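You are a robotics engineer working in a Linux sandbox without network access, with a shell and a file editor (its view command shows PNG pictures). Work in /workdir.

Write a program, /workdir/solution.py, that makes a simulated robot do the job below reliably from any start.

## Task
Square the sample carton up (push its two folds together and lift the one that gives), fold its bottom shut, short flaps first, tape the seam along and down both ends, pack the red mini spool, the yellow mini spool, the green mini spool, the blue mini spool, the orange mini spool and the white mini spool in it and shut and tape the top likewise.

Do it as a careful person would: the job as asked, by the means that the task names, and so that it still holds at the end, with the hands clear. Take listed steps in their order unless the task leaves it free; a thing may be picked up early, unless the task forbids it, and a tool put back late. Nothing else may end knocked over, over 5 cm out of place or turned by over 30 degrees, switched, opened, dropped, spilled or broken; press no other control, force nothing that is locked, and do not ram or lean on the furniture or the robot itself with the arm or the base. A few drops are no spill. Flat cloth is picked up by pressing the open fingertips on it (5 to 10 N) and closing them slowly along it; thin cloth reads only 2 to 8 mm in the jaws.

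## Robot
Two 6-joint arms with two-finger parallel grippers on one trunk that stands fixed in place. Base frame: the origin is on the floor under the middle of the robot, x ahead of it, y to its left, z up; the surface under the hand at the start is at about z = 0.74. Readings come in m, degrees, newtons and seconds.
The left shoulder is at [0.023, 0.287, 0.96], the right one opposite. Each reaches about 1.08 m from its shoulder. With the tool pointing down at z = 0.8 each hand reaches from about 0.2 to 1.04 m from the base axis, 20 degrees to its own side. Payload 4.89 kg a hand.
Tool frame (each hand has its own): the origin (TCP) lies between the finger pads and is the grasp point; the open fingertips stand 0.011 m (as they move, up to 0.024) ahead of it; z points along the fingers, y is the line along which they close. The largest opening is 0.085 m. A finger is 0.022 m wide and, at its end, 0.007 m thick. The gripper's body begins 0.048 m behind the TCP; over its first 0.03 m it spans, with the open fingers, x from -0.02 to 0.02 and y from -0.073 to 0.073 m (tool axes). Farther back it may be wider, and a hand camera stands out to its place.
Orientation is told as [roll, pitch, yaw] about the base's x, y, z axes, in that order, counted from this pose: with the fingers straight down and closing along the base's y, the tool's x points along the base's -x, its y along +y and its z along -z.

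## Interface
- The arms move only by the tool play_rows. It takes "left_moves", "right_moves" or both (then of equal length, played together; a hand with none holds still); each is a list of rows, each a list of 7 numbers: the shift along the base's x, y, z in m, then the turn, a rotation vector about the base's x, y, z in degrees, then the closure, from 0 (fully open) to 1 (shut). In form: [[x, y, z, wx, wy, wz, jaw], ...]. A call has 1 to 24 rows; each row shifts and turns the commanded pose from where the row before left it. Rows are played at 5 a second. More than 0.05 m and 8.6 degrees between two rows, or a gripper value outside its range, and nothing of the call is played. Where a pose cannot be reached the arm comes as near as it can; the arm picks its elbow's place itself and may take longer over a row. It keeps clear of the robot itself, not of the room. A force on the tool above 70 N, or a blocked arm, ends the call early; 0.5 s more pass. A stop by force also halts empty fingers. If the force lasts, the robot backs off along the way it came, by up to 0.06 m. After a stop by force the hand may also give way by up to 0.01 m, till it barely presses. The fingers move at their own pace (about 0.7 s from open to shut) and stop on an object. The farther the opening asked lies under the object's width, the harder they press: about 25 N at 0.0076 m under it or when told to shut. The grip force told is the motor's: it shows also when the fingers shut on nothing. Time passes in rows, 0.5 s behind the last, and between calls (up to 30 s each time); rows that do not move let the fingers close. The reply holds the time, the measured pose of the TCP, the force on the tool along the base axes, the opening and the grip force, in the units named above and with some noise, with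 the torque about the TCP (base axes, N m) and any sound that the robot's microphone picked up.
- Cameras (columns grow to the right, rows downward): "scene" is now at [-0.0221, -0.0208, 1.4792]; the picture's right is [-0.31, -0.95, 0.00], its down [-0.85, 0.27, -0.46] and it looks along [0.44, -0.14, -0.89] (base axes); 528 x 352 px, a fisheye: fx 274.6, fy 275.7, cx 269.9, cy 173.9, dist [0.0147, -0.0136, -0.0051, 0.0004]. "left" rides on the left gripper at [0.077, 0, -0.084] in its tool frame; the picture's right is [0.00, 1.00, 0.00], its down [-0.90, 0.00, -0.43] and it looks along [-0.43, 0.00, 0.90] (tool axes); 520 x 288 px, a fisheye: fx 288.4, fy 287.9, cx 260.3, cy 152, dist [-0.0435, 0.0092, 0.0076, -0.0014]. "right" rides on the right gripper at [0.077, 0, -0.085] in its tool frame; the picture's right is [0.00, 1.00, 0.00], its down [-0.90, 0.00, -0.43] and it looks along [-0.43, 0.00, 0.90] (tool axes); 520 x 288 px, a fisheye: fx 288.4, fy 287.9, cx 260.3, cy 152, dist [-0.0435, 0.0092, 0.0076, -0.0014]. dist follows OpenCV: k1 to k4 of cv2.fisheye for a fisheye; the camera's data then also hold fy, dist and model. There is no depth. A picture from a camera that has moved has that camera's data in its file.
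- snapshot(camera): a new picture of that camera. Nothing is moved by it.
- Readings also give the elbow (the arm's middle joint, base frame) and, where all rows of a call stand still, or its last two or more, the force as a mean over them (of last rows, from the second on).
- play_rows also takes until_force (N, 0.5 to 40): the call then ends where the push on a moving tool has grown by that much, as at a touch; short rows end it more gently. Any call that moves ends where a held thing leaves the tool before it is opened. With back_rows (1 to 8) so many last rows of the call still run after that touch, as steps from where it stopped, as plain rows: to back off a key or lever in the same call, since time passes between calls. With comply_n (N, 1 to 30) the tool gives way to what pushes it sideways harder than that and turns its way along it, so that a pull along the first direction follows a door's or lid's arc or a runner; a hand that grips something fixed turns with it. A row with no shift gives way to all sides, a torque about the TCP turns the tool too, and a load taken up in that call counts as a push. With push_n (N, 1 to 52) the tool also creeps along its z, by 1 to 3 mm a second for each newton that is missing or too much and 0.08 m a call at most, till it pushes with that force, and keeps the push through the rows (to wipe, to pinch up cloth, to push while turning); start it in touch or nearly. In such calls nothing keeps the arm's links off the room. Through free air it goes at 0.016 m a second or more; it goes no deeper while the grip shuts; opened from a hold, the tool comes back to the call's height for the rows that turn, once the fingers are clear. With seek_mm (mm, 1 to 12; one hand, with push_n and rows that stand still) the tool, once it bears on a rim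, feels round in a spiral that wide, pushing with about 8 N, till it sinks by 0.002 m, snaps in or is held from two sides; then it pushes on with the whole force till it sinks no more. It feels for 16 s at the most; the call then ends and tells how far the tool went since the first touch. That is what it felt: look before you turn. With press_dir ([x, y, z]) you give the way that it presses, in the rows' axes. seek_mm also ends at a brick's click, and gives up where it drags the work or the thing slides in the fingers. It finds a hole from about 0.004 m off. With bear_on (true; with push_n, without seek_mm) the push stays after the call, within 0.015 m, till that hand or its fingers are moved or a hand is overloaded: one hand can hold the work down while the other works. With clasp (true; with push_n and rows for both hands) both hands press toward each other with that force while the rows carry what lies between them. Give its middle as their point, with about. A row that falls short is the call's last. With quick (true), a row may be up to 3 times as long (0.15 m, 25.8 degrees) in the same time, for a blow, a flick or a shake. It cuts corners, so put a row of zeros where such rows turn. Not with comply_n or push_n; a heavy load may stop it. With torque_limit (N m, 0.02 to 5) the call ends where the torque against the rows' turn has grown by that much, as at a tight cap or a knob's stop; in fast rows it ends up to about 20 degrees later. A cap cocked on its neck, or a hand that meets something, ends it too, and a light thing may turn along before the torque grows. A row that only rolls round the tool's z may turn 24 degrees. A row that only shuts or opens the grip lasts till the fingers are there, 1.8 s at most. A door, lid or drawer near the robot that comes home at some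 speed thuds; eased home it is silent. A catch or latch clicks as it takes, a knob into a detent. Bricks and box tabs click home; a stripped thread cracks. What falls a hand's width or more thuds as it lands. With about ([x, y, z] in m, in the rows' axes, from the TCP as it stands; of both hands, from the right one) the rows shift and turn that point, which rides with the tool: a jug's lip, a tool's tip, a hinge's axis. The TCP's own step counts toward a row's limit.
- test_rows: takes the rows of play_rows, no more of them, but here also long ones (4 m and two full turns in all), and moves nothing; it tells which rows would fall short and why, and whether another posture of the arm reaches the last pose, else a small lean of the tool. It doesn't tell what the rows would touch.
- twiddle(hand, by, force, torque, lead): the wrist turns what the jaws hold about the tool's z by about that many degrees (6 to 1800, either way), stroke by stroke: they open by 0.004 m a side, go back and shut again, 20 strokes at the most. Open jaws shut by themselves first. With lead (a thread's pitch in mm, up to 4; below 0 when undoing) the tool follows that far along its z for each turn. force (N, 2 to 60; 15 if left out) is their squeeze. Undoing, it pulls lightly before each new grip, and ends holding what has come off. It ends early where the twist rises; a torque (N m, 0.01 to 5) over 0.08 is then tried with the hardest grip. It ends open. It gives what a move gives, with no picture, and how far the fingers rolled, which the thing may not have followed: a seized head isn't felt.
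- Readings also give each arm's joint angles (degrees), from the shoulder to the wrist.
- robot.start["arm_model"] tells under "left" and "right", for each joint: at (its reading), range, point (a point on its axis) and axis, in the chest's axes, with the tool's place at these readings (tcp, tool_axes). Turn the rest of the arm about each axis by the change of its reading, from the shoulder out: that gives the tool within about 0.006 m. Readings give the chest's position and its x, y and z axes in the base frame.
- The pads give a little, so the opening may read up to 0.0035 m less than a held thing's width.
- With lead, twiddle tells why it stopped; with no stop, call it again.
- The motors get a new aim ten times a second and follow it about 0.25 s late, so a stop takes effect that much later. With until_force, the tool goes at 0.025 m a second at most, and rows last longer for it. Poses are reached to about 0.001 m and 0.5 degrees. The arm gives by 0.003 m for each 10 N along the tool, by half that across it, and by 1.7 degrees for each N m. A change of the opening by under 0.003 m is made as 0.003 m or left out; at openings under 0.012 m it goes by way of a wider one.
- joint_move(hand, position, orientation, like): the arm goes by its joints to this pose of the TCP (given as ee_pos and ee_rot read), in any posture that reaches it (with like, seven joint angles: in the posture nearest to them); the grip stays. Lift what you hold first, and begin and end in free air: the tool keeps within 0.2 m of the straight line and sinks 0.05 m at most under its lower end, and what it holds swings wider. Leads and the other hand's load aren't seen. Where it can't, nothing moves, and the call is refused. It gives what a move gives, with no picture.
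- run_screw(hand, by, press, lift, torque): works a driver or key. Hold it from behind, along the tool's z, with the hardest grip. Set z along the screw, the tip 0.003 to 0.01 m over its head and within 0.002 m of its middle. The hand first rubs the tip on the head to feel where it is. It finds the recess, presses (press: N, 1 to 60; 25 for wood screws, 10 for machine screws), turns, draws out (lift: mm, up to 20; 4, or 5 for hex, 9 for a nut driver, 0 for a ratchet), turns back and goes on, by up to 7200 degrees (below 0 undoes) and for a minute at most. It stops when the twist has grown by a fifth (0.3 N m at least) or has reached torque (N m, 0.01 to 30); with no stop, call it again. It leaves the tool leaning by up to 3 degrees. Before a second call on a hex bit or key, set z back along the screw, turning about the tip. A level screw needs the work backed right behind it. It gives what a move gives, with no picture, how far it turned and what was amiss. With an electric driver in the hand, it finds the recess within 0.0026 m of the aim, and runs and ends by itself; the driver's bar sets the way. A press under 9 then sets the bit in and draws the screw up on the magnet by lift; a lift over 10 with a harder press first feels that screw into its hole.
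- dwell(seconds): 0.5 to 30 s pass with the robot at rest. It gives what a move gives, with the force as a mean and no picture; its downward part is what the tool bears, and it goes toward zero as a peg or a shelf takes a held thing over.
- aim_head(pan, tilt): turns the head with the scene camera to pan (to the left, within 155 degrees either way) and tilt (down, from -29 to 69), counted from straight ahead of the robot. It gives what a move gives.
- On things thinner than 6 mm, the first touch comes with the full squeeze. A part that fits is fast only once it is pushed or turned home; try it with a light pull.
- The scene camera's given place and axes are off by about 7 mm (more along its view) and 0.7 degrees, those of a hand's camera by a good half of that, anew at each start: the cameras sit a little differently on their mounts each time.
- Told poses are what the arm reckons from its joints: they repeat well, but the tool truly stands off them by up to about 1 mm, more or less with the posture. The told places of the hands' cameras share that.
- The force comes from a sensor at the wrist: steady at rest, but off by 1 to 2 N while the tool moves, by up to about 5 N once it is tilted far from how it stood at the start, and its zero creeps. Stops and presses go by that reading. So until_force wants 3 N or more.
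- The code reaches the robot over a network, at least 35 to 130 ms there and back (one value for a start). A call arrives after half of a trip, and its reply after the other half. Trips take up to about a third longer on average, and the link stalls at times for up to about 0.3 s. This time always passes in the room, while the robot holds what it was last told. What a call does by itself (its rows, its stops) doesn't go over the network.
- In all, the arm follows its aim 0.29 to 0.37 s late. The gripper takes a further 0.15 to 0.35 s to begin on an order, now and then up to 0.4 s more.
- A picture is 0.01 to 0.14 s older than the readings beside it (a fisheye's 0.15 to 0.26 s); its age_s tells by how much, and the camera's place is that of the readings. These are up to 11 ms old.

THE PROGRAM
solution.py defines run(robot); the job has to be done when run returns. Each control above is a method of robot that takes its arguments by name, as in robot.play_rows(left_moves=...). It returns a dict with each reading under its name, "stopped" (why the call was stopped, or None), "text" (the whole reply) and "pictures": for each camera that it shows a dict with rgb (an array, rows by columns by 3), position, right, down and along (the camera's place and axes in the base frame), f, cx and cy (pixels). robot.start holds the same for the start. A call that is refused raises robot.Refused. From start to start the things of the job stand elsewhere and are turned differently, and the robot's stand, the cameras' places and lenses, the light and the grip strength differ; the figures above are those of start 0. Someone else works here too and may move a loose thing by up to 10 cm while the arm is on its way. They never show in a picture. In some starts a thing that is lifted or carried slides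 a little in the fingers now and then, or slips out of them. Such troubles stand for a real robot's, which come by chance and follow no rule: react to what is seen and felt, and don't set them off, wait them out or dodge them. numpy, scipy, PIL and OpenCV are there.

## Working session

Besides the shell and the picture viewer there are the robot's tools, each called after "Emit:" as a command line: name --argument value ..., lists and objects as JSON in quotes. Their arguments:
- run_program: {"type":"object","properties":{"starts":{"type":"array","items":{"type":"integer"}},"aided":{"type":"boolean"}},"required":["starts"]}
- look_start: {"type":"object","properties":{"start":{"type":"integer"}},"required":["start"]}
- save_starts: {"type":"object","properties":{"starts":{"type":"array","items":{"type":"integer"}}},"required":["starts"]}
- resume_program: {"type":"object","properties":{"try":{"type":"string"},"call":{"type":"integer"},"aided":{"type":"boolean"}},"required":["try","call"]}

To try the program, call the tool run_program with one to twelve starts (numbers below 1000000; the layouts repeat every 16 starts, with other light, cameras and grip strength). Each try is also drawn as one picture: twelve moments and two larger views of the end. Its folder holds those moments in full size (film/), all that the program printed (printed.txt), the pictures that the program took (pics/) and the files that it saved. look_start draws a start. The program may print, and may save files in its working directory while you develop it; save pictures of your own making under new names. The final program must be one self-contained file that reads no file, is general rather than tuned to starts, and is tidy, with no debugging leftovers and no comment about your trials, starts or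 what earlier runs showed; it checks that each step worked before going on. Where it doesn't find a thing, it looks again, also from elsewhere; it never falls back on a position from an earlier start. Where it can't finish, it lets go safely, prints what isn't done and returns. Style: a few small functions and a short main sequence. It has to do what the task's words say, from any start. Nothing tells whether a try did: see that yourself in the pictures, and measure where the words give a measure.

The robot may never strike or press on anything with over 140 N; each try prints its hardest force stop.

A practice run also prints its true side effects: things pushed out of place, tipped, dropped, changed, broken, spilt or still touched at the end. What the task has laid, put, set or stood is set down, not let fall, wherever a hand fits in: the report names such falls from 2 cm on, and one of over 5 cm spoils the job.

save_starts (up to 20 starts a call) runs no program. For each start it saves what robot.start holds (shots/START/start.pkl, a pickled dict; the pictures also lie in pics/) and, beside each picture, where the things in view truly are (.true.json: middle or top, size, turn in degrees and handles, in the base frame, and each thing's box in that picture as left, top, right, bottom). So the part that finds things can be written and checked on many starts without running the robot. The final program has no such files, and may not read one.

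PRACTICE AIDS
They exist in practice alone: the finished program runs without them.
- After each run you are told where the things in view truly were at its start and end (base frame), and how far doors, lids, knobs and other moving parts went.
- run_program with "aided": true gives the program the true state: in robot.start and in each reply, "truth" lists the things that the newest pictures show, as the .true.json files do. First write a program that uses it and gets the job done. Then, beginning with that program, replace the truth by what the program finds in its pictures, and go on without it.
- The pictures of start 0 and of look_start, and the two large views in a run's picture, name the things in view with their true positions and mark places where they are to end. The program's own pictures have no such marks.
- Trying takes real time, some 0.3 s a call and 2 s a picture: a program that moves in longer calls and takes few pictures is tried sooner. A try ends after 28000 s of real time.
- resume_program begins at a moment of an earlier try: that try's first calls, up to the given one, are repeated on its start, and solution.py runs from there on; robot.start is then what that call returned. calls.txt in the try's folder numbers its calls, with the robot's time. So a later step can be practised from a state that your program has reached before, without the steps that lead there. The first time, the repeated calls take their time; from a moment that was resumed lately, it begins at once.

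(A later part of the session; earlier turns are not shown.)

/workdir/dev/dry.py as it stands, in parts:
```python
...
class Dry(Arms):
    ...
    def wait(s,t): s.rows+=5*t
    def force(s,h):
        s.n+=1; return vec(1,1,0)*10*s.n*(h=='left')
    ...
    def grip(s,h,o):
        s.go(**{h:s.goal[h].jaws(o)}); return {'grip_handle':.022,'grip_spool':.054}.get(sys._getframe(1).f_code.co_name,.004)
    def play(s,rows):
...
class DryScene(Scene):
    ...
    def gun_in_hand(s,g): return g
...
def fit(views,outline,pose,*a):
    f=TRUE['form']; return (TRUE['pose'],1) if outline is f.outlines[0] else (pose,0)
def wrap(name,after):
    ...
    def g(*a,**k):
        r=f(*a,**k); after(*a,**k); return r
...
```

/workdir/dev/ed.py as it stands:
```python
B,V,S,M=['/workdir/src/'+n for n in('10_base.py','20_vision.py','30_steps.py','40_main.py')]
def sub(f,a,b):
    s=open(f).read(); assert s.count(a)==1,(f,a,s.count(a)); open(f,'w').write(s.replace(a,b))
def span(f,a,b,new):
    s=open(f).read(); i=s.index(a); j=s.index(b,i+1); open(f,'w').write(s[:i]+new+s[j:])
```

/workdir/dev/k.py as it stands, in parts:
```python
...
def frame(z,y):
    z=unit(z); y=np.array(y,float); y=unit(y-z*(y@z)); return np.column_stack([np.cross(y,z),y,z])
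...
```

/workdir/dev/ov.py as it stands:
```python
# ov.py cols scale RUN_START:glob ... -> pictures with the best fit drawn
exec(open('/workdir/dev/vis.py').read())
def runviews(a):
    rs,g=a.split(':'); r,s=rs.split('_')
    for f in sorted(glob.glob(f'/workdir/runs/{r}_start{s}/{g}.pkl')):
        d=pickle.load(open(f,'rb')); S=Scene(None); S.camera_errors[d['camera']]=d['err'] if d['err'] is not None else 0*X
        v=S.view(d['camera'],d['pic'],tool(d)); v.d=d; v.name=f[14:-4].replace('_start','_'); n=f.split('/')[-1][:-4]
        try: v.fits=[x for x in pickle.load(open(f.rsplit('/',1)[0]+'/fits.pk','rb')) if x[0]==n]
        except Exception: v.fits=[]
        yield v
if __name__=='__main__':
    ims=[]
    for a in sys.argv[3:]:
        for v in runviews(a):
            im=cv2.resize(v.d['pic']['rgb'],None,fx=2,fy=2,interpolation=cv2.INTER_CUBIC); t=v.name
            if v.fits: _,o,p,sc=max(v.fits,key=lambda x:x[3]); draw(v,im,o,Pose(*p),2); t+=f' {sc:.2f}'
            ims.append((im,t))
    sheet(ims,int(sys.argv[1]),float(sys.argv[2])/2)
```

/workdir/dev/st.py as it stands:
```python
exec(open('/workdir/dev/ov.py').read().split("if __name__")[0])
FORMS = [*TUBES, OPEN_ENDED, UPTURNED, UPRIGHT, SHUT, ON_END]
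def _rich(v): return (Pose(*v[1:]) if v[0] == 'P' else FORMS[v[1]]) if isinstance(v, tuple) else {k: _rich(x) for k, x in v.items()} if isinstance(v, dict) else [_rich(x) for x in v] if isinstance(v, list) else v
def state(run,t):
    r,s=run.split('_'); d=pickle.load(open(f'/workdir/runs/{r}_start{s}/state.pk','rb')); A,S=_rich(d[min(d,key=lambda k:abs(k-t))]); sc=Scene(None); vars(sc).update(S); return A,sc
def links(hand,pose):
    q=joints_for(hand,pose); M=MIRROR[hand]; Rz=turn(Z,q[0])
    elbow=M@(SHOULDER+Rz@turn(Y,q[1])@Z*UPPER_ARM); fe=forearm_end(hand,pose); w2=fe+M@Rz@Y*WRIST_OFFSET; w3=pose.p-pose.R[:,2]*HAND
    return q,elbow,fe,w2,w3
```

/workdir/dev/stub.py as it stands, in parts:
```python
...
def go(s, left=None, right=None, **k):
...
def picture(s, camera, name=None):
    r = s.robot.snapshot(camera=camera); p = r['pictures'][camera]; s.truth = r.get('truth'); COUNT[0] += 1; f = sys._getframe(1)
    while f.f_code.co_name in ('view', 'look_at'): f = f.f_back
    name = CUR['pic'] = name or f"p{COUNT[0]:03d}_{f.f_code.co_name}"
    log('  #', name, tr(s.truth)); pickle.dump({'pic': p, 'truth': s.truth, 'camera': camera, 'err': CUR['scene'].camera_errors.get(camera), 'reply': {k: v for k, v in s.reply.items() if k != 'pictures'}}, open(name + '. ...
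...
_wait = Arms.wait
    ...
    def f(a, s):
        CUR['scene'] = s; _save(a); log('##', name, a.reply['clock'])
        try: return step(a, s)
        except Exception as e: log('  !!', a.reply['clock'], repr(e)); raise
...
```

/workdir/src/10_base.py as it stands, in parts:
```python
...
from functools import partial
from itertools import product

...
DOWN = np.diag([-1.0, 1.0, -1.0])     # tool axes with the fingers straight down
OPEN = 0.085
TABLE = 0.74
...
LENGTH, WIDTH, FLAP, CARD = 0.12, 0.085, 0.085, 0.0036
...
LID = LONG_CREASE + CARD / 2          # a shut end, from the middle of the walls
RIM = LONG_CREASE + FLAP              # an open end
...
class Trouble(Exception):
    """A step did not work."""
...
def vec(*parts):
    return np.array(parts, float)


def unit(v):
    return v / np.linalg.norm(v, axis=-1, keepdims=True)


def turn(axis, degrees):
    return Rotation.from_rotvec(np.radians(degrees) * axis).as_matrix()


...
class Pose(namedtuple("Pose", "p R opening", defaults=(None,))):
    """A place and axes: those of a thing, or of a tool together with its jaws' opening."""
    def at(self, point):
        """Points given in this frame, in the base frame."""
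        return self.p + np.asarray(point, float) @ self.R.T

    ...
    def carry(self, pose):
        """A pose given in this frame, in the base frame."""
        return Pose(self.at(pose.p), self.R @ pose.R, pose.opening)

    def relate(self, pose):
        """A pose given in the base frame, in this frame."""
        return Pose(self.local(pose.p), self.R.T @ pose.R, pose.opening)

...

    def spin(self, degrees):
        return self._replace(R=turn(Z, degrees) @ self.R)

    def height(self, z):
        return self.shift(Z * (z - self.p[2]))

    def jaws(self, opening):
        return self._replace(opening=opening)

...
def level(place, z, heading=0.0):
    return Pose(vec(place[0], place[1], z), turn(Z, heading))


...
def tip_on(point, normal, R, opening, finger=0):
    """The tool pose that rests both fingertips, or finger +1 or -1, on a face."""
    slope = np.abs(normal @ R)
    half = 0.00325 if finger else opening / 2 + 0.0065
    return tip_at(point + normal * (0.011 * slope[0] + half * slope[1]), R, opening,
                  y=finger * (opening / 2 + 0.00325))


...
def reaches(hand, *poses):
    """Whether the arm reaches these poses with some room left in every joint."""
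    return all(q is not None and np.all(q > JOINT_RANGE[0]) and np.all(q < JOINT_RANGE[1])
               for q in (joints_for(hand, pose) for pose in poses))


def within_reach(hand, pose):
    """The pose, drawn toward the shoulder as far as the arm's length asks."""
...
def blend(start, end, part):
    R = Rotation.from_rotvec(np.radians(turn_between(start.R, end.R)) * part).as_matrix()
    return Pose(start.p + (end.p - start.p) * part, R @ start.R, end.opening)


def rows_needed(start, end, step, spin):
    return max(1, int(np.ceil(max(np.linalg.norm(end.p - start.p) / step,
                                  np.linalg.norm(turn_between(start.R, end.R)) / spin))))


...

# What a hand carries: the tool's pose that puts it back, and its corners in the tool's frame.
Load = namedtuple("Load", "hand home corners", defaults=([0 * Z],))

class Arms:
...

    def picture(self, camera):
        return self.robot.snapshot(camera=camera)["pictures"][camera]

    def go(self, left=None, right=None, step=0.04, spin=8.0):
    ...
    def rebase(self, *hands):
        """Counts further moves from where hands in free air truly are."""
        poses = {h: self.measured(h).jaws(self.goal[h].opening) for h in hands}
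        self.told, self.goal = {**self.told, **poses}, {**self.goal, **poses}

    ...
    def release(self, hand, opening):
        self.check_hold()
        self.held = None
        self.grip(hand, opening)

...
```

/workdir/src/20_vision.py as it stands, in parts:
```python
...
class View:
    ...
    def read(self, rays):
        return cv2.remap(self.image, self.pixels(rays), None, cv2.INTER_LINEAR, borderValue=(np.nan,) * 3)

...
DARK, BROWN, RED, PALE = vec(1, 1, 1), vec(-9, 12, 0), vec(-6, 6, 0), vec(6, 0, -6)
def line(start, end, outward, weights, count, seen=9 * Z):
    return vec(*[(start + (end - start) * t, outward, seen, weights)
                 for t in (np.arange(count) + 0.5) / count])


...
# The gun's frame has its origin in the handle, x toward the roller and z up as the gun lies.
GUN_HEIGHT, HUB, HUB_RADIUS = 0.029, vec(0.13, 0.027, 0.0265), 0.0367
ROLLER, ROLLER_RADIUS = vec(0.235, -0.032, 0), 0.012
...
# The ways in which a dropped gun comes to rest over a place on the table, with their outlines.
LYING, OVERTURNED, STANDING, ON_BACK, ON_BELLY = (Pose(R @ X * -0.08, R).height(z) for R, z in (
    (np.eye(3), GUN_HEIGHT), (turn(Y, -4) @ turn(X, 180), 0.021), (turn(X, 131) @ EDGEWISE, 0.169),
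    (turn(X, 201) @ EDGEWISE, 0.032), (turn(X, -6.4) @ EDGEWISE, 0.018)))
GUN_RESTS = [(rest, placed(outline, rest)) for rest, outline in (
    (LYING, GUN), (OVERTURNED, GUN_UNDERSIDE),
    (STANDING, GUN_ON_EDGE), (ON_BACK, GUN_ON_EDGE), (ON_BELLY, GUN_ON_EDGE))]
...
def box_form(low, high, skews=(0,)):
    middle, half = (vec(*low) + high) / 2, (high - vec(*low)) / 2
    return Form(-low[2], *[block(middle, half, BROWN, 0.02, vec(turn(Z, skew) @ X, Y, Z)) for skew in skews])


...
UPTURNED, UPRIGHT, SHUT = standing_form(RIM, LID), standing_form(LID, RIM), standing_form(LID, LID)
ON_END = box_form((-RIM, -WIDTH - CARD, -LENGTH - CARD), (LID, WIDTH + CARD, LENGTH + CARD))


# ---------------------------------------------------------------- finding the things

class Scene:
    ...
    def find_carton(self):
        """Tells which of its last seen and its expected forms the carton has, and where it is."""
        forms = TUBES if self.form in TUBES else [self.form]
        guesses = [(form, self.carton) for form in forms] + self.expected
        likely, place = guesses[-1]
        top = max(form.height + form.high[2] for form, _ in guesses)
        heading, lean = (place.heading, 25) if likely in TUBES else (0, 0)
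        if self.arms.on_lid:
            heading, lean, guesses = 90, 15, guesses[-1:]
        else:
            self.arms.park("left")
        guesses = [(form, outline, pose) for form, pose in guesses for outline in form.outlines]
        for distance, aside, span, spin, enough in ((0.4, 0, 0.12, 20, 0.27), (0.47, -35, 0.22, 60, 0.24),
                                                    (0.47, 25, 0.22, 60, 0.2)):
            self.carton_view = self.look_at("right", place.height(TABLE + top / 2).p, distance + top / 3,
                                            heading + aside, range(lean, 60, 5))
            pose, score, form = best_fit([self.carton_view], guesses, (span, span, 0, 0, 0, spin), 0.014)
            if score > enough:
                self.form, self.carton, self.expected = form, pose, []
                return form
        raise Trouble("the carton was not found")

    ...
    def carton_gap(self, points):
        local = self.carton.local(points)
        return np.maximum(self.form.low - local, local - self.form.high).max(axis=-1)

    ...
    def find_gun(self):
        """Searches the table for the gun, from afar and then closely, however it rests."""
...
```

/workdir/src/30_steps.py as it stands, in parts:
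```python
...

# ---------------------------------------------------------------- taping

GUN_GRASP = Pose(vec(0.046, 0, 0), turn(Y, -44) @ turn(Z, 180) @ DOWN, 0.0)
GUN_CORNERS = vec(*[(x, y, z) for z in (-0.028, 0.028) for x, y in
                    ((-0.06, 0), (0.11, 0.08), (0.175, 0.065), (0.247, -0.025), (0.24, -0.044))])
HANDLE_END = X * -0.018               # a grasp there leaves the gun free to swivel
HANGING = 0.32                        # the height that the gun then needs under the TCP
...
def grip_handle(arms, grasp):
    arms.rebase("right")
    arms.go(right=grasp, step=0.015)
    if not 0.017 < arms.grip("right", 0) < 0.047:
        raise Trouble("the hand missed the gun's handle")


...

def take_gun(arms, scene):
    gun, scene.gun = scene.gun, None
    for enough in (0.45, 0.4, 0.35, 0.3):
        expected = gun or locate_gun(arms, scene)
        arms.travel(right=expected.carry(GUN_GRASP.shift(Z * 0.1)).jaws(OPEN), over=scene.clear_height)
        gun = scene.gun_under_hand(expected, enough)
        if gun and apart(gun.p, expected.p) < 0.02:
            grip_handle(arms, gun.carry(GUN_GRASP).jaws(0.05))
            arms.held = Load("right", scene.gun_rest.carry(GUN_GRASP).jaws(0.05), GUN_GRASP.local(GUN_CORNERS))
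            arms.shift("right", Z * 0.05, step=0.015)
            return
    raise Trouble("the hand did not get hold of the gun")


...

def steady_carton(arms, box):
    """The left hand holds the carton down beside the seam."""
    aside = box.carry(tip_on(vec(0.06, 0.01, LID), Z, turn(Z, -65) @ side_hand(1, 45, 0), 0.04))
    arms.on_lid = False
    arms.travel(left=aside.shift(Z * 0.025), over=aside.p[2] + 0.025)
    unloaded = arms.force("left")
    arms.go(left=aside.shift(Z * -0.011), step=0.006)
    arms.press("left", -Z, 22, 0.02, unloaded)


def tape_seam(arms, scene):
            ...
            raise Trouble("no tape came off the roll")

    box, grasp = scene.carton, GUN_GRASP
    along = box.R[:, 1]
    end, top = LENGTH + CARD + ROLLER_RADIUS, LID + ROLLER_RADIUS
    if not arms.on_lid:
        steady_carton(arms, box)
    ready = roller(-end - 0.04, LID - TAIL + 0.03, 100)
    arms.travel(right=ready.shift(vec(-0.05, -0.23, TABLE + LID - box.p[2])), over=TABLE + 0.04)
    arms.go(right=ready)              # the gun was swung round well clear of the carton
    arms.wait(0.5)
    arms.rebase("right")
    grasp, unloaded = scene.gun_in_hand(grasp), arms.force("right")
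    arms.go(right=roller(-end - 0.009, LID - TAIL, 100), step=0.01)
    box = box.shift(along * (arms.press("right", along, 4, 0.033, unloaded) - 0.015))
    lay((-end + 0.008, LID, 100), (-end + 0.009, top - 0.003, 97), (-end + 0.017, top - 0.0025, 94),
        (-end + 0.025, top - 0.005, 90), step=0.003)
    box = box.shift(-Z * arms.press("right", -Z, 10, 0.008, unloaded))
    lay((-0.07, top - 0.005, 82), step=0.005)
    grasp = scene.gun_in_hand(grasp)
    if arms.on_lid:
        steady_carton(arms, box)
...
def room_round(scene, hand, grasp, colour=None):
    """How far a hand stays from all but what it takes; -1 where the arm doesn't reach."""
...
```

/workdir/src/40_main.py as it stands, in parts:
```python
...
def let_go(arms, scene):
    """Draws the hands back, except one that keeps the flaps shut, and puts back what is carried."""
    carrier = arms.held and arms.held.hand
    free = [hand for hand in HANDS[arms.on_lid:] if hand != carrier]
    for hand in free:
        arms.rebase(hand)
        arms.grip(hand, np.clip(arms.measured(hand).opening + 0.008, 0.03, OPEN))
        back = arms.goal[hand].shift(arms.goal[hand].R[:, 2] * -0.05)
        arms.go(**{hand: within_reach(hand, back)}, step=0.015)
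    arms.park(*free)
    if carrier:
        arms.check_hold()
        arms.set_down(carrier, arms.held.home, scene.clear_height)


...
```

```bash
cd /workdir && cp -r src /tmp/src_060 && cat > /tmp/p3.py <<'EOF'
exec(open('/workdir/dev/ed.py').read())
sub(B,'''    def picture(self, camera):
''','''    def picture(self, camera):
        self.wait(0.5)                    # a picture is older than the readings that come with it
''')
sub(V,'''ON_END = box_form((-RIM, -WIDTH - CARD, -LENGTH - CARD), (LID, WIDTH + CARD, LENGTH + CARD))
''','''ON_END = box_form((-RIM, -WIDTH - CARD, -LENGTH - CARD), (LID, WIDTH + CARD, LENGTH + CARD))
SEAM = np.concatenate([line(vec(aside, -0.11, LID), vec(aside, 0.11, LID), X * np.sign(aside), 3 * DARK, 30)
                       for aside in (-0.0012, 0.0012)])
''')
sub(V,'''            if score > enough:
                self.form, self.carton, self.expected = form, pose, []''','''            if self.arms.on_lid:
                pose, score = fit([self.carton_view], SEAM, pose, (0.025, 0, 0, 0, 0, 10), 0.001, 0.0012)
            if score > enough:
                self.form, self.carton, self.expected = form, pose, []''')
span(S,'# ---------------------------------------------------------------- taping','def take_gun','''# ---------------------------------------------------------------- handling the gun

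GUN_GRASP = Pose(vec(0.046, 0, 0), turn(Y, -44) @ turn(Z, 180) @ DOWN, 0.0)
GUN_CORNERS = vec(*[(x, y, z) for z in (-0.028, 0.028) for x, y in
                    ((-0.06, 0), (0.09, 0.066), (0.125, 0.081), (0.175, 0.065), (0.247, -0.025), (0.24, -0.044))])


def gun_holds():
    """Grasps in the gun's frame, each with whether it is firm enough to turn the gun over by."""
    for face in (np.eye(3), turn(X, 180)):
        yield Pose(GUN_GRASP.p, face @ GUN_GRASP.R, 0.06), True
        for lean, roll in ((20, 180), (0, 180), (0, 0), (-25, 0), (-45, 0)):
            yield Pose(X * -0.018, face @ turn(Y, -lean) @ turn(Z, roll) @ DOWN, 0.07), False
    for axle, out, firm, ways in ((HUB * (1, 1, 0), 0.034, True, ((-100, 1), (-100, -1), (160, 1), (60, -1))),
                                  (ROLLER, 0.0, False, ((-50, 1), (-50, -1), (-20, 1), (30, -1)))):
        for angle, side in ways:
            outward = turn(Z, angle) @ X
            R = np.column_stack([np.cross(outward, side * Z), side * Z, -outward])
            yield Pose(axle + outward * out, R, OPEN), firm


def grip_gun(arms, grasp):
    arms.rebase("right")
    arms.go(right=grasp, step=0.015)
    if arms.grip("right", 0) < 0.017:
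        raise Trouble("the hand missed the gun")


def plan_gun_move(scene, stray, target):
    """The hand's poses that bring the gun to a target, just over the table all the way; or None."""
    arrived = stray.shift(target.at(GUN_MIDDLE) - stray.at(GUN_MIDDLE))
    way = [blend(a, b, t) for a, b in ((stray, arrived), (arrived, target)) for t in np.linspace(0, 1, 13)]
    way = [stray, *(gun.shift(Z * (TABLE + 0.015 - gun.at(GUN_CORNERS)[:, 2].min())) for gun in way), target]
    gaps = [scene.carton_gap(gun.at(GUN_CORNERS) * (1, 1, 0) + Z * TABLE).min() for gun in way]
    if min(gaps) < min(gaps[0] - 0.005, 0.005):
        return None
    for grasp, firm in gun_holds():
        path = [gun.carry(grasp) for gun in way]
        slides = stray.R[2] @ target.R[2] > 0.99 and abs(path[0].R[2, 1]) < 0.2
        if (firm or slides) and all(room_round(scene, "right", pose) > 0 for pose in path):
            return path
    return None


def move_gun(arms, scene, path):
    arms.travel(right=path[0].back(0.07), over=scene.clear_height + 0.03)
    grip_gun(arms, path[0])
    arms.held = Load("right")
    arms.go(right=[pose.jaws(0) for pose in path], step=0.015, spin=6)
    arms.release("right", path[-1].opening)
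    arms.go(right=path[-1].back(0.07), step=0.02)


def draw_gun_closer(arms, scene, stray, place):
    """Presses the fingertips on the roll and draws the gun toward a place."""
    roll = stray.at(HUB * (1, 1, 0))
    over, way = roll + Z * (roll[2] - TABLE + 0.015), unit((place - roll) * (1, 1, 0)) * 0.16
    for short, lean, heading in product((0, 0.02, 0.04), (20, 35, 50), (0, 25, -25, 50, 75)):
        tips = tip_on(over - X * short, Z, turn(Z, heading) @ turn(Y, -lean) @ turn(Z, 145) @ DOWN, 0)
        if all(room_round(scene, "right", tips.shift(way * t - Z * 0.025)) > 0 for t in (0, 0.5, 1)):
            break
    else:
        raise Trouble("the gun is out of reach")
    arms.travel(right=tips)
    arms.press("right", -Z, 20, 0.045)
    arms.shift("right", way, step=0.012)
    arms.shift("right", Z * 0.06)


def locate_gun(arms, scene):
    """Finds a lost gun and, grasp by grasp, gets it to lie or stand as the hand takes it for work."""
    place = level(scene.work.p + vec(0.06, -0.41, 0), TABLE)
    spins = [place.spin(degrees) for degrees in (0, 40, -40, 80, -80, 120, -120, 160, -160)]
    targets = [spin.carry(rest) for spin in spins for rest in (LYING, level((0, 0), 0, 20).carry(STANDING))]
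    targets += [spin.carry(rest) for spin in spins for rest in (OVERTURNED, ON_BACK, ON_BELLY)]
    for _ in range(8):
        gun = scene.find_gun()
        better = list(takewhile(lambda target: rows_needed(gun, target, 0.1, 25) > 1, targets))
        if len(better) < 2 or rows_needed(gun, scene.gun_rest, 0.1, 25) == 1:
            return gun
        path = next(filter(None, (plan_gun_move(scene, gun, target) for target in better)), None)
        if path:
            move_gun(arms, scene, path)
        else:
            draw_gun_closer(arms, scene, gun, place.p)
    raise Trouble("the gun could not be set right")


''')
sub(S,'grip_handle(arms, gun.carry','grip_gun(arms, gun.carry')
sub(S,'def steady_carton','''# ---------------------------------------------------------------- taping

TAIL = 0.08                           # how far the roller runs down each end


def steady_carton''')
sub(S,'''    arms.travel(right=ready.shift(vec(-0.05, -0.23, TABLE + LID - box.p[2])), over=TABLE + 0.04)
    arms.go(right=ready)              # the gun was swung round well clear of the carton
    arms.wait(0.5)
    arms.rebase("right")
    grasp, unloaded = scene.gun_in_hand(grasp), arms.force("right")
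''','''    low = ready.shift(Z * (TABLE + LID - box.p[2]))
    arms.travel(right=low.shift(vec(-0.05, -0.23, 0)), over=TABLE + 0.04)    # swings it round clear of the carton
    arms.go(right=[low, ready], step=0.025)
    grasp, unloaded = scene.gun_in_hand(grasp), arms.force("right")
    arms.rebase("right")
''')
sub(B,'from itertools import product','from itertools import product, takewhile')
sub(B,'''    def spin(self, degrees):''','''    def back(self, distance):
        return self.shift(self.R[:, 2] * -distance)

    def spin(self, degrees):''')
sub(B,'''# What a hand carries: the tool's pose that puts it back, and its corners in the tool's frame.
Load = namedtuple("Load", "hand home corners", defaults=([0 * Z],))''','''# What a hand holds: the tool's pose that puts it back if it is lifted, and its corners in the tool's frame.
Load = namedtuple("Load", "hand home corners", defaults=(None, [0 * Z]))''')
sub(V,'Pose(R @ X * -0.08, R).height(z)','Pose(-R @ GUN_MIDDLE, R).height(z)')
sub(V,'GUN_HEIGHT, HUB, HUB_RADIUS = 0.029, vec(0.13, 0.027, 0.0265), 0.0367','GUN_HEIGHT, GUN_MIDDLE = 0.029, X * 0.08\nHUB, HUB_RADIUS = vec(0.13, 0.027, 0.0265), 0.0367')
sub(M,'''    carrier = arms.held and arms.held.hand
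''','''    arms.held = arms.held if arms.held and arms.held.home else None
    carrier = arms.held and arms.held.hand
''')
sub(M,'''        back = arms.goal[hand].shift(arms.goal[hand].R[:, 2] * -0.05)
        arms.go(**{hand: within_reach(hand, back)}, step=0.015)''','''        arms.go(**{hand: within_reach(hand, arms.goal[hand].back(0.05))}, step=0.015)''')
sub('/workdir/dev/stub.py',"    r = s.robot.snapshot(camera=camera)","    _wait(s, .5); r = s.robot.snapshot(camera=camera)")
sub('/workdir/dev/dry.py',"'grip_handle'","'grip_gun'")
sub('/workdir/dev/dry.py',"if outline is f.outlines[0] else","if outline is f.outlines[0] or outline is SEAM else")
EOF
python3 /tmp/p3.py && cat > dev/mc.py <<'EOF'
exec(open('/workdir/dev/st.py').read())
import collections,time
R=[r for r,_ in GUN_RESTS]; names=['lying','over','stand','back','belly']
def nm(g): return names[int(np.argmax([g.R[2]@r.R[2] for r in R]))]
class A:
    def travel(s,**k): pass
    def press(s,*a): pass
    def shift(s,h,way,**k):
        if way[2]==0:
            if abs(W['g'].R[2,2])<.5: raise Trouble('edge drag')
            W['g']=W['g'].shift(way); W['log']+='d'
def move_gun(arms,scene,path):
    W['g']=path[-1].carry(path[0].relate(W['g'])); W['log']+=nm(W['g'])[0].upper()
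    if not reaches('right',path[0].back(.07),path[-1].back(.07)): W['log']+='!'
W={}; rng=np.random.default_rng(0)
for run,t in (('060_145',320),('053_116',255),('054_126',835),('060_146',60)):
    _,s=state(run,t); s.find_gun=lambda:W['g']
    for n,r in zip(names,R):
        C=collections.Counter(); bad=[]; t0=time.time()
        while sum(C.values())<int(sys.argv[1]):
            p=s.work.p+vec(rng.uniform(0,.42),rng.uniform(-.5,-.02),0); h=rng.uniform(-180,180); g=level(p,TABLE,h).carry(r)
            if s.carton_gap(g.at(GUN_CORNERS)*(1,1,0)+Z*TABLE).min()<.005 or s.carton_gap(p)<.04: continue
            W.update(g=g,log='')
            try: locate_gun(A(),s); C[W['log']]+=1
            except Trouble as e: C['FAIL']+=1; bad.append(f"{p[0]:.2f},{p[1]:.2f},{h:.0f}:{W['log']}:{str(e)[-5:]}")
        print(run,n,f'{time.time()-t0:.0f}s',dict(C),*bad[:5],flush=True)
EOF
timeout 570 python3 dev/mc.py 16
```

```text
060_145 lying 2s {'dL': 5, 'L': 6, 'ddL': 2, 'LL': 1, 'FAIL': 1, '': 1} 1.15,-0.37,54::reach
060_145 over 7s {'ddO!SL': 1, 'OSL': 1, 'dSL': 2, 'ddSL': 1, 'FAIL': 3, 'dOSL': 4, 'ddOSL': 2, 'dOSSL': 1, 'SL': 1} 1.13,-0.24,-175::reach 1.10,-0.23,165::reach 1.06,-0.45,154:dddddddd:right
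060_145 stand 2s {'FAIL': 6, 'S': 3, 'SSL': 4, 'L': 2, 'SL': 1} 1.14,-0.52,19:: drag 0.99,-0.29,-128:: drag 1.14,-0.64,131:: drag 1.16,-0.55,-114:: drag 1.11,-0.31,60:: drag
060_145 back 2s {'BS': 3, 'FAIL': 10, 'S': 3} 1.15,-0.42,-65::reach 0.98,-0.41,166:: drag 1.04,-0.66,-38:: drag 1.11,-0.47,149:: drag 1.06,-0.26,-134:: drag
060_145 belly 4s {'FAIL': 16} 1.16,-0.33,-5::reach 1.04,-0.32,108:: drag 0.89,-0.50,15:: drag 1.04,-0.31,173:: drag 1.09,-0.50,173:: drag
053_116 lying 1s {'L': 11, 'dL': 2, '': 1, 'LL': 2}
053_116 over 5s {'SL': 4, 'dOSL': 6, 'OSL': 3, 'SL!': 1, 'ddSL': 1, 'S!L': 1}
053_116 stand 2s {'FAIL': 5, 'S!': 4, 'SL!': 2, 'L': 2, 'S': 3} 0.88,-0.33,-5:: drag 0.96,-0.32,64:: drag 1.03,-0.30,-163:: drag 1.03,-0.28,-86:: drag 1.07,-0.30,166:: drag
053_116 back 2s {'FAIL': 6, 'S': 8, 'BS': 2} 0.93,-0.61,156:: drag 0.99,-0.33,-87:: drag 1.02,-0.58,3:: drag 0.91,-0.38,-127:: drag 1.04,-0.51,-34:: drag
053_116 belly 5s {'FAIL': 15, 'SL': 1} 0.81,-0.62,-79:B: drag 1.05,-0.53,-41:: drag 0.92,-0.41,58:: drag 0.70,-0.45,85:B: drag 0.99,-0.45,-133:BB: drag
054_126 lying 2s {'dL': 5, 'L': 7, '': 2, 'ddL': 1, 'LL': 1}
054_126 over 6s {'dOSSL': 1, 'OSL': 6, 'dddOSL': 1, 'ddOSL': 2, 'SL': 1, 'ddOSSL': 1, 'dOSL': 2, 'O!SL': 1, 'FAIL': 1} 1.15,-0.23,-76::reach
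054_126 stand 1s {'L': 7, 'S': 7, 'SL': 1, 'FAIL': 1} 0.92,-0.20,129:: drag
054_126 back 2s {'FAIL': 5, 'S': 5, 'BS': 6} 1.11,-0.40,-27:: drag 1.11,-0.57,-168:: drag 1.12,-0.31,-2:: drag 1.11,-0.25,18:: drag 1.09,-0.31,-92:: drag
054_126 belly 5s {'FAIL': 16} 1.11,-0.26,12:: drag 0.89,-0.33,75:: drag 1.02,-0.27,28:: drag 0.95,-0.43,140:: drag 0.77,-0.46,-75:B: drag
060_146 lying 2s {'L': 4, 'L!L': 1, 'FAIL': 1, 'dL': 5, 'ddL': 3, 'LLL': 1, '': 1} 0.95,-0.70,97:dddddddd:right
060_146 over 5s {'SL': 1, 'dOSL': 5, 'SL!': 3, 'ddSL': 1, 'FAIL': 1, 'ddOSL!': 1, 'OSL!': 1, 'OOSL': 1, 'dSL!': 1, 'ddS!S': 1} 1.01,-0.73,-95:dddddddd:right
060_146 stand 1s {'S': 4, 'SS': 2, 'SL!': 2, 'S!S': 1, 'FAIL': 5, 'L': 1, '': 1} 1.04,-0.51,20:: drag 1.07,-0.73,37:: drag 0.94,-0.48,-176:: drag 1.04,-0.60,8:: drag 1.07,-0.40,-106:: drag
060_146 back 2s {'BS': 1, 'FAIL': 7, 'S': 2, 'BSS!': 2, 'S!L': 2, 'SS': 2} 1.07,-0.35,-64:: drag 1.07,-0.67,-86:: drag 1.02,-0.60,-160:: drag 1.09,-0.66,-148:: drag 0.99,-0.41,-22:: drag
060_146 belly 3s {'FAIL': 16} 0.83,-0.73,155:: drag 1.00,-0.61,-3:: drag 1.02,-0.40,118:: drag 1.02,-0.74,42:: drag 0.94,-0.69,33:: drag
```

```bash
cd /workdir && wc -l src/* && cat src/10_base.py
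```

```text
  344 src/10_base.py
  426 src/20_vision.py
  452 src/30_steps.py
  163 src/40_main.py
 1385 total
"""Squares a flat carton, folds and tapes its bottom, packs six spools and tapes the top."""
import re
from collections import namedtuple
from functools import partial
from itertools import product, takewhile

import cv2
import numpy as np
from scipy.optimize import linear_sum_assignment
from scipy.spatial.transform import Rotation

X, Y, Z = np.eye(3)
HANDS = ("left", "right")
DOWN = np.diag([-1.0, 1.0, -1.0])     # tool axes with the fingers straight down
OPEN = 0.085
TABLE = 0.74
CRUISE = 1.08                         # height at which the hands clear everything on the table

# The carton: inside half length and half width, flap length, card thickness, and the heights
# of the long and the short flaps' creases over the middle of the walls.
LENGTH, WIDTH, FLAP, CARD = 0.12, 0.085, 0.085, 0.0036
LONG_CREASE, SHORT_CREASE = 0.051, 0.047
LID = LONG_CREASE + CARD / 2          # a shut end, from the middle of the walls
RIM = LONG_CREASE + FLAP              # an open end
HEADING = 55.0                        # with the seam turned so, the arms don't cross when taping

SPOOL_RADIUS, SPOOL_HEIGHT = 0.027, 0.038
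# The spools in the order of packing, with the logarithms of red over green and green over blue.
COLOURS = {"red": (0.63, 0.05), "yellow": (0.07, 0.53), "green": (-0.42, 0.33),
           "blue": (-0.18, -0.36), "orange": (0.31, 0.33), "white": (0.0, 0.0)}


class Trouble(Exception):
    """A step did not work."""


# ---------------------------------------------------------------- geometry

def vec(*parts):
    return np.array(parts, float)


def unit(v):
    return v / np.linalg.norm(v, axis=-1, keepdims=True)


def turn(axis, degrees):
    return Rotation.from_rotvec(np.radians(degrees) * axis).as_matrix()


def turn_between(start, end):
    """Rotation vector, in degrees, that takes one orientation to another."""
    return np.degrees(Rotation.from_matrix(end @ start.T).as_rotvec())


class Pose(namedtuple("Pose", "p R opening", defaults=(None,))):
    """A place and axes: those of a thing, or of a tool together with its jaws' opening."""

    def at(self, point):
        """Points given in this frame, in the base frame."""
        return self.p + np.asarray(point, float) @ self.R.T

    def local(self, point):
        return (np.asarray(point, float) - self.p) @ self.R

    def carry(self, pose):
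        """A pose given in this frame, in the base frame."""
        return Pose(self.at(pose.p), self.R @ pose.R, pose.opening)

    def relate(self, pose):
        """A pose given in the base frame, in this frame."""
        return Pose(self.local(pose.p), self.R.T @ pose.R, pose.opening)

    def shift(self, by):
        return self._replace(p=self.p + by)

    def back(self, distance):
        return self.shift(self.R[:, 2] * -distance)

    def spin(self, degrees):
        return self._replace(R=turn(Z, degrees) @ self.R)

    def height(self, z):
        return self.shift(Z * (z - self.p[2]))

    def jaws(self, opening):
        return self._replace(opening=opening)

    @property
    def heading(self):
        return np.degrees(np.arctan2(self.R[1, 0], self.R[0, 0]))


def level(place, z, heading=0.0):
    return Pose(vec(place[0], place[1], z), turn(Z, heading))


def apart(places, start, end=None):
    """Distances, seen from above, from a place or from the stretch between two places."""
    offsets = (places - start)[..., :2]
    if end is not None:
        way = (end - start)[:2]
        offsets = offsets - np.clip(offsets @ way / (way @ way + 1e-9), 0, 1)[..., None] * way
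    return np.linalg.norm(offsets, axis=-1)


def tip_reach(opening):
    """How far the fingertips stand ahead of the TCP."""
    return np.interp(opening, [0, 0.03, 0.045, 0.06, 0.075, OPEN],
                     [0.0235, 0.023, 0.0213, 0.0187, 0.0143, 0.0105])


def tip_at(point, R, opening, x=0.0, y=0.0):
    """The tool pose that puts the spot (x, y) of the fingertips' plane at a point."""
    return Pose(point - R @ vec(x, y, tip_reach(opening)), R, opening)


def tip_on(point, normal, R, opening, finger=0):
    """The tool pose that rests both fingertips, or finger +1 or -1, on a face."""
    slope = np.abs(normal @ R)
    half = 0.00325 if finger else opening / 2 + 0.0065
    return tip_at(point + normal * (0.011 * slope[0] + half * slope[1]), R, opening,
                  y=finger * (opening / 2 + 0.00325))


# ---------------------------------------------------------------- the arms

MIRROR = {"left": np.diag([1.0, -1.0, 1.0]), "right": np.eye(3)}
SHOULDER = vec(0.06, -0.42, 0.96)     # of the right arm; the left one is its mirror image
UPPER_ARM, FOREARM, WRIST_OFFSET, WRIST, HAND = 0.425, 0.392, 0.134, 0.1, 0.242
JOINT_RANGE = vec([-165, -90, 18, -60, 12, -170], [165, 107, 159, 267, 132, 170])


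def joints_for(hand, pose):
    """Joint angles that reach a pose with the elbow up, or None."""
    mirror = MIRROR[hand]
    R = mirror @ pose.R @ mirror
    wrist = mirror @ pose.p - R[:, 2] * HAND - SHOULDER
    radius = np.hypot(*wrist[:2])
    if radius <= WRIST_OFFSET:
        return None
    q1 = np.degrees(np.arctan2(wrist[1], wrist[0]) - np.arcsin(WRIST_OFFSET / radius))
    along = R[:, 2] @ turn(Z, q1)
    q5 = np.degrees(np.arccos(np.clip(along[1], -1, 1)))
    pitch = np.degrees(np.arctan2(-along[0], -along[2]))
    out, _, up = wrist @ turn(Z, q1) - turn(Y, pitch)[:, 0] * WRIST
    bend = (out ** 2 + up ** 2 - UPPER_ARM ** 2 - FOREARM ** 2) / (2 * UPPER_ARM * FOREARM)
    if abs(bend) > 1:
        return None
    q3 = np.degrees(np.arccos(bend))
    q2 = np.degrees(np.arctan2(out, up)
                    - np.arctan2(FOREARM * np.sqrt(1 - bend ** 2), UPPER_ARM + FOREARM * bend))
    q = vec(q1, q2, q3, (q2 + q3 - pitch + 76) % 360 - 76, q5, 0)
    roll = tool_axes("right", q).T @ R
    q[5] = np.degrees(np.arctan2(roll[1, 0], roll[0, 0]))
    return q


def tool_axes(hand, q):
    R = turn(Z, q[0]) @ turn(Y, q[1] + q[2] - q[3]) @ turn(X, 90 - q[4]) @ DOWN @ turn(Z, q[5])
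    return MIRROR[hand] @ R @ MIRROR[hand]


def wrist_joints(hand, pose):
    """The places of the two joints at the forearm's end."""
    q = joints_for(hand, pose)
    arm = (turn(Y, q[1]) * UPPER_ARM + turn(Y, q[1] + q[2]) * FOREARM) @ Z
    return [MIRROR[hand] @ (SHOULDER + turn(Z, q[0]) @ (arm + Y * aside)) for aside in (0, WRIST_OFFSET)]


def reaches(hand, *poses):
    """Whether the arm reaches these poses with some room left in every joint."""
    return all(q is not None and np.all(q > JOINT_RANGE[0]) and np.all(q < JOINT_RANGE[1])
               for q in (joints_for(hand, pose) for pose in poses))


def within_reach(hand, pose):
    """The pose, drawn toward the shoulder as far as the arm's length asks."""
    inward = unit((MIRROR[hand] @ SHOULDER - pose.p) * vec(1, 1, 0))
    for drawn in np.arange(0, 0.3, 0.005):
        q = joints_for(hand, pose.shift(inward * drawn))
        if q is not None and q[2] > JOINT_RANGE[0, 2]:
            return pose.shift(inward * drawn)
    return pose


def blend(start, end, part):
    R = Rotation.from_rotvec(np.radians(turn_between(start.R, end.R)) * part).as_matrix()
    return Pose(start.p + (end.p - start.p) * part, R @ start.R, end.opening)


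def rows_needed(start, end, step, spin):
    return max(1, int(np.ceil(max(np.linalg.norm(end.p - start.p) / step,
                                  np.linalg.norm(turn_between(start.R, end.R)) / spin))))


def subdivide(start, stations, step, spin):
    """Fills in rows between stations; each is a dict with a pose for either hand."""
    rows = []
    for end in stations:
        count = max(rows_needed(start[h], end[h], step, spin) for h in HANDS)
        rows += [{h: blend(start[h], end[h], (k + 1) / count) for h in HANDS} for k in range(count)]
        start = end
    return rows


# What a hand holds: the tool's pose that puts it back if it is lifted, and its corners in the tool's frame.
Load = namedtuple("Load", "hand home corners", defaults=(None, [0 * Z]))


class Arms:
    """Moves both hands through absolute poses and keeps the latest readings."""

    def __init__(self, robot):
        self.robot = robot
        self.reply = robot.start
        self.told = {h: self.measured(h) for h in HANDS}    # the robot's own commanded poses
        self.goal = dict(self.told)                         # where the hands are meant to be
        self.sounds = ""
        self.held = None                                    # a Load
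        self.on_lid = False                                 # only the left hand keeps the flaps shut

    def measured(self, hand):
        R = Rotation.from_euler("xyz", self.reply[hand + "_ee_rot"], degrees=True).as_matrix()
        return Pose(vec(*self.reply[hand + "_ee_pos"]), R @ DOWN, self.reply[hand + "_opening"])

    def force(self, hand):
        return vec(*self.reply[hand + "_ft_force"])

    def picture(self, camera):
        self.wait(0.5)                    # a picture is older than the readings that come with it
        return self.robot.snapshot(camera=camera)["pictures"][camera]

    def go(self, left=None, right=None, step=0.04, spin=8.0):
        """Moves along a pose or a list of poses for each hand; a hand with none holds its own."""
        paths = {h: [path] if isinstance(path, Pose) else path
                 for h, path in zip(HANDS, (left, right)) if path is not None}
        stations = [{**self.goal, **dict(zip(paths, poses))} for poses in zip(*paths.values())]
        rows = subdivide(self.goal, stations, step, spin)
        while rows:
            rows = subdivide(self.told, rows[:1], 0.049, 8.5) + rows[1:]
            rows = rows[self.play(rows[:24]):]
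        self.goal = stations[-1]

    def play(self, rows):
        """Plays one call and returns how many of its rows are done."""
        moves = {h + "_moves": [[*(b[h].p - a[h].p).tolist(), *turn_between(a[h].R, b[h].R).tolist(),
                                 float(np.clip(1 - b[h].opening / OPEN, 0, 1))]
                                for a, b in zip([self.told] + rows, rows)] for h in HANDS}
        self.reply = self.robot.play_rows(**moves)
        self.sounds += " ".join(re.findall(r"heard:(.*)", self.reply["text"]))
        why = self.reply["stopped"] or "".join(re.findall(r".*out of reach.*", self.reply["text"]))
        if not why:
            self.told = rows[-1]
            return len(rows)
        row = re.search(r"row (\d+)", why)
        done = min(int(row[1]), len(rows)) - 1 if row else len(rows) - 1
        self.told = {h: self.measured(h).jaws(rows[done][h].opening) for h in HANDS}
        self.goal = {**self.goal, **{h: self.told[h] for h in HANDS[self.on_lid:]}}
        if "held thing left" not in why:
            raise Trouble(why)
        self.check_hold()                 # that is also told when two fingers just stop touching the card
        return done

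    def wait(self, seconds):
        self.reply = self.robot.dwell(seconds=seconds)

    def shift(self, hand, by, step=0.04):
        self.go(**{hand: self.goal[hand].shift(by)}, step=step)

    def grip(self, hand, opening):
        """Moves the jaws and returns the opening that they reach."""
        self.go(**{hand: self.goal[hand].jaws(opening)})
        return self.measured(hand).opening

    def rebase(self, *hands):
        """Counts further moves from where hands in free air truly are."""
        poses = {h: self.measured(h).jaws(self.goal[h].opening) for h in hands}
        self.told, self.goal = {**self.told, **poses}, {**self.goal, **poses}

    def travel(self, over=CRUISE, **ends):
        """Goes up, across and down to poses in free air, turning the way that the joints allow."""
        def raised(hand, pose):
            corners = self.held.corners if self.held and self.held.hand == hand else [0 * Z]
            return pose.shift(Z * max(0, over - pose.at(corners)[:, 2].min()))

        legs = {}
        for hand, end in ends.items():
            self.rebase(hand)
            first = np.delete(vec(*self.reply[hand + "_joint angles"]), 2)
            last = joints_for(hand, end)
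            if last is None:
                raise Trouble(f"the {hand} hand cannot reach {end.p.round(2)}")
            legs[hand] = raised(hand, self.goal[hand]), raised(hand, end), first, last
        count = 1 + int(max(max(np.abs(last - first).max() / 7, np.linalg.norm(b.p - a.p) / 0.04)
                            for a, b, first, last in legs.values()))
        paths = {}
        for hand, (a, b, first, last) in legs.items():
            across = [Pose(a.p + (b.p - a.p) * t, tool_axes(hand, first + (last - first) * t), b.opening)
                      for t in np.arange(1, count) / count]
            paths[hand] = [within_reach(hand, raised(hand, pose)) for pose in (a, *across, b)] + [ends[hand]]
        self.go(**paths, spin=8.4)

    def stay_near(self, **ends):
        """Travels with those hands that aren't about there already."""
        ends = {h: end for h, end in ends.items() if rows_needed(self.goal[h], end, 0.03, 6) > 1}
        if ends:
            self.travel(**ends)

    def park(self, *hands):
        self.stay_near(**{h: Pose(MIRROR[h] @ vec(0.5, -0.45, CRUISE), DOWN, OPEN) for h in hands})

    def check_hold(self):
        hand = self.held and self.held.hand
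        if hand and self.measured(hand).opening < self.goal[hand].opening + 0.002:
            self.held = None
            raise Trouble(f"the {hand} hand lost what it carried")

    def release(self, hand, opening):
        self.check_hold()
        self.held = None
        self.grip(hand, opening)

    def set_down(self, hand, pose, over):
        """Carries the held thing to a pose, opens the jaws as that tells, and rises."""
        holding = pose.jaws(self.goal[hand].opening)
        self.travel(**{hand: holding.shift(Z * 0.05)}, over=over)
        self.rebase(hand)
        self.go(**{hand: holding}, step=0.007)
        self.release(hand, pose.opening)
        self.shift(hand, Z * 0.07)

    def press(self, hand, direction, newtons, limit, unloaded=None):
        """Advances in small steps until the hand pushes so hard; returns how far it went."""
        unloaded = self.force(hand) if unloaded is None else unloaded
        gone = 0.0
        while (unloaded - self.force(hand)) @ direction < newtons:
            if gone >= limit:
                raise Trouble(f"the {hand} hand found nothing to press on")
            self.shift(hand, direction * 0.003)
            self.wait(0.5)                # the force reads true only at rest
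            gone += 0.003
        return gone
```

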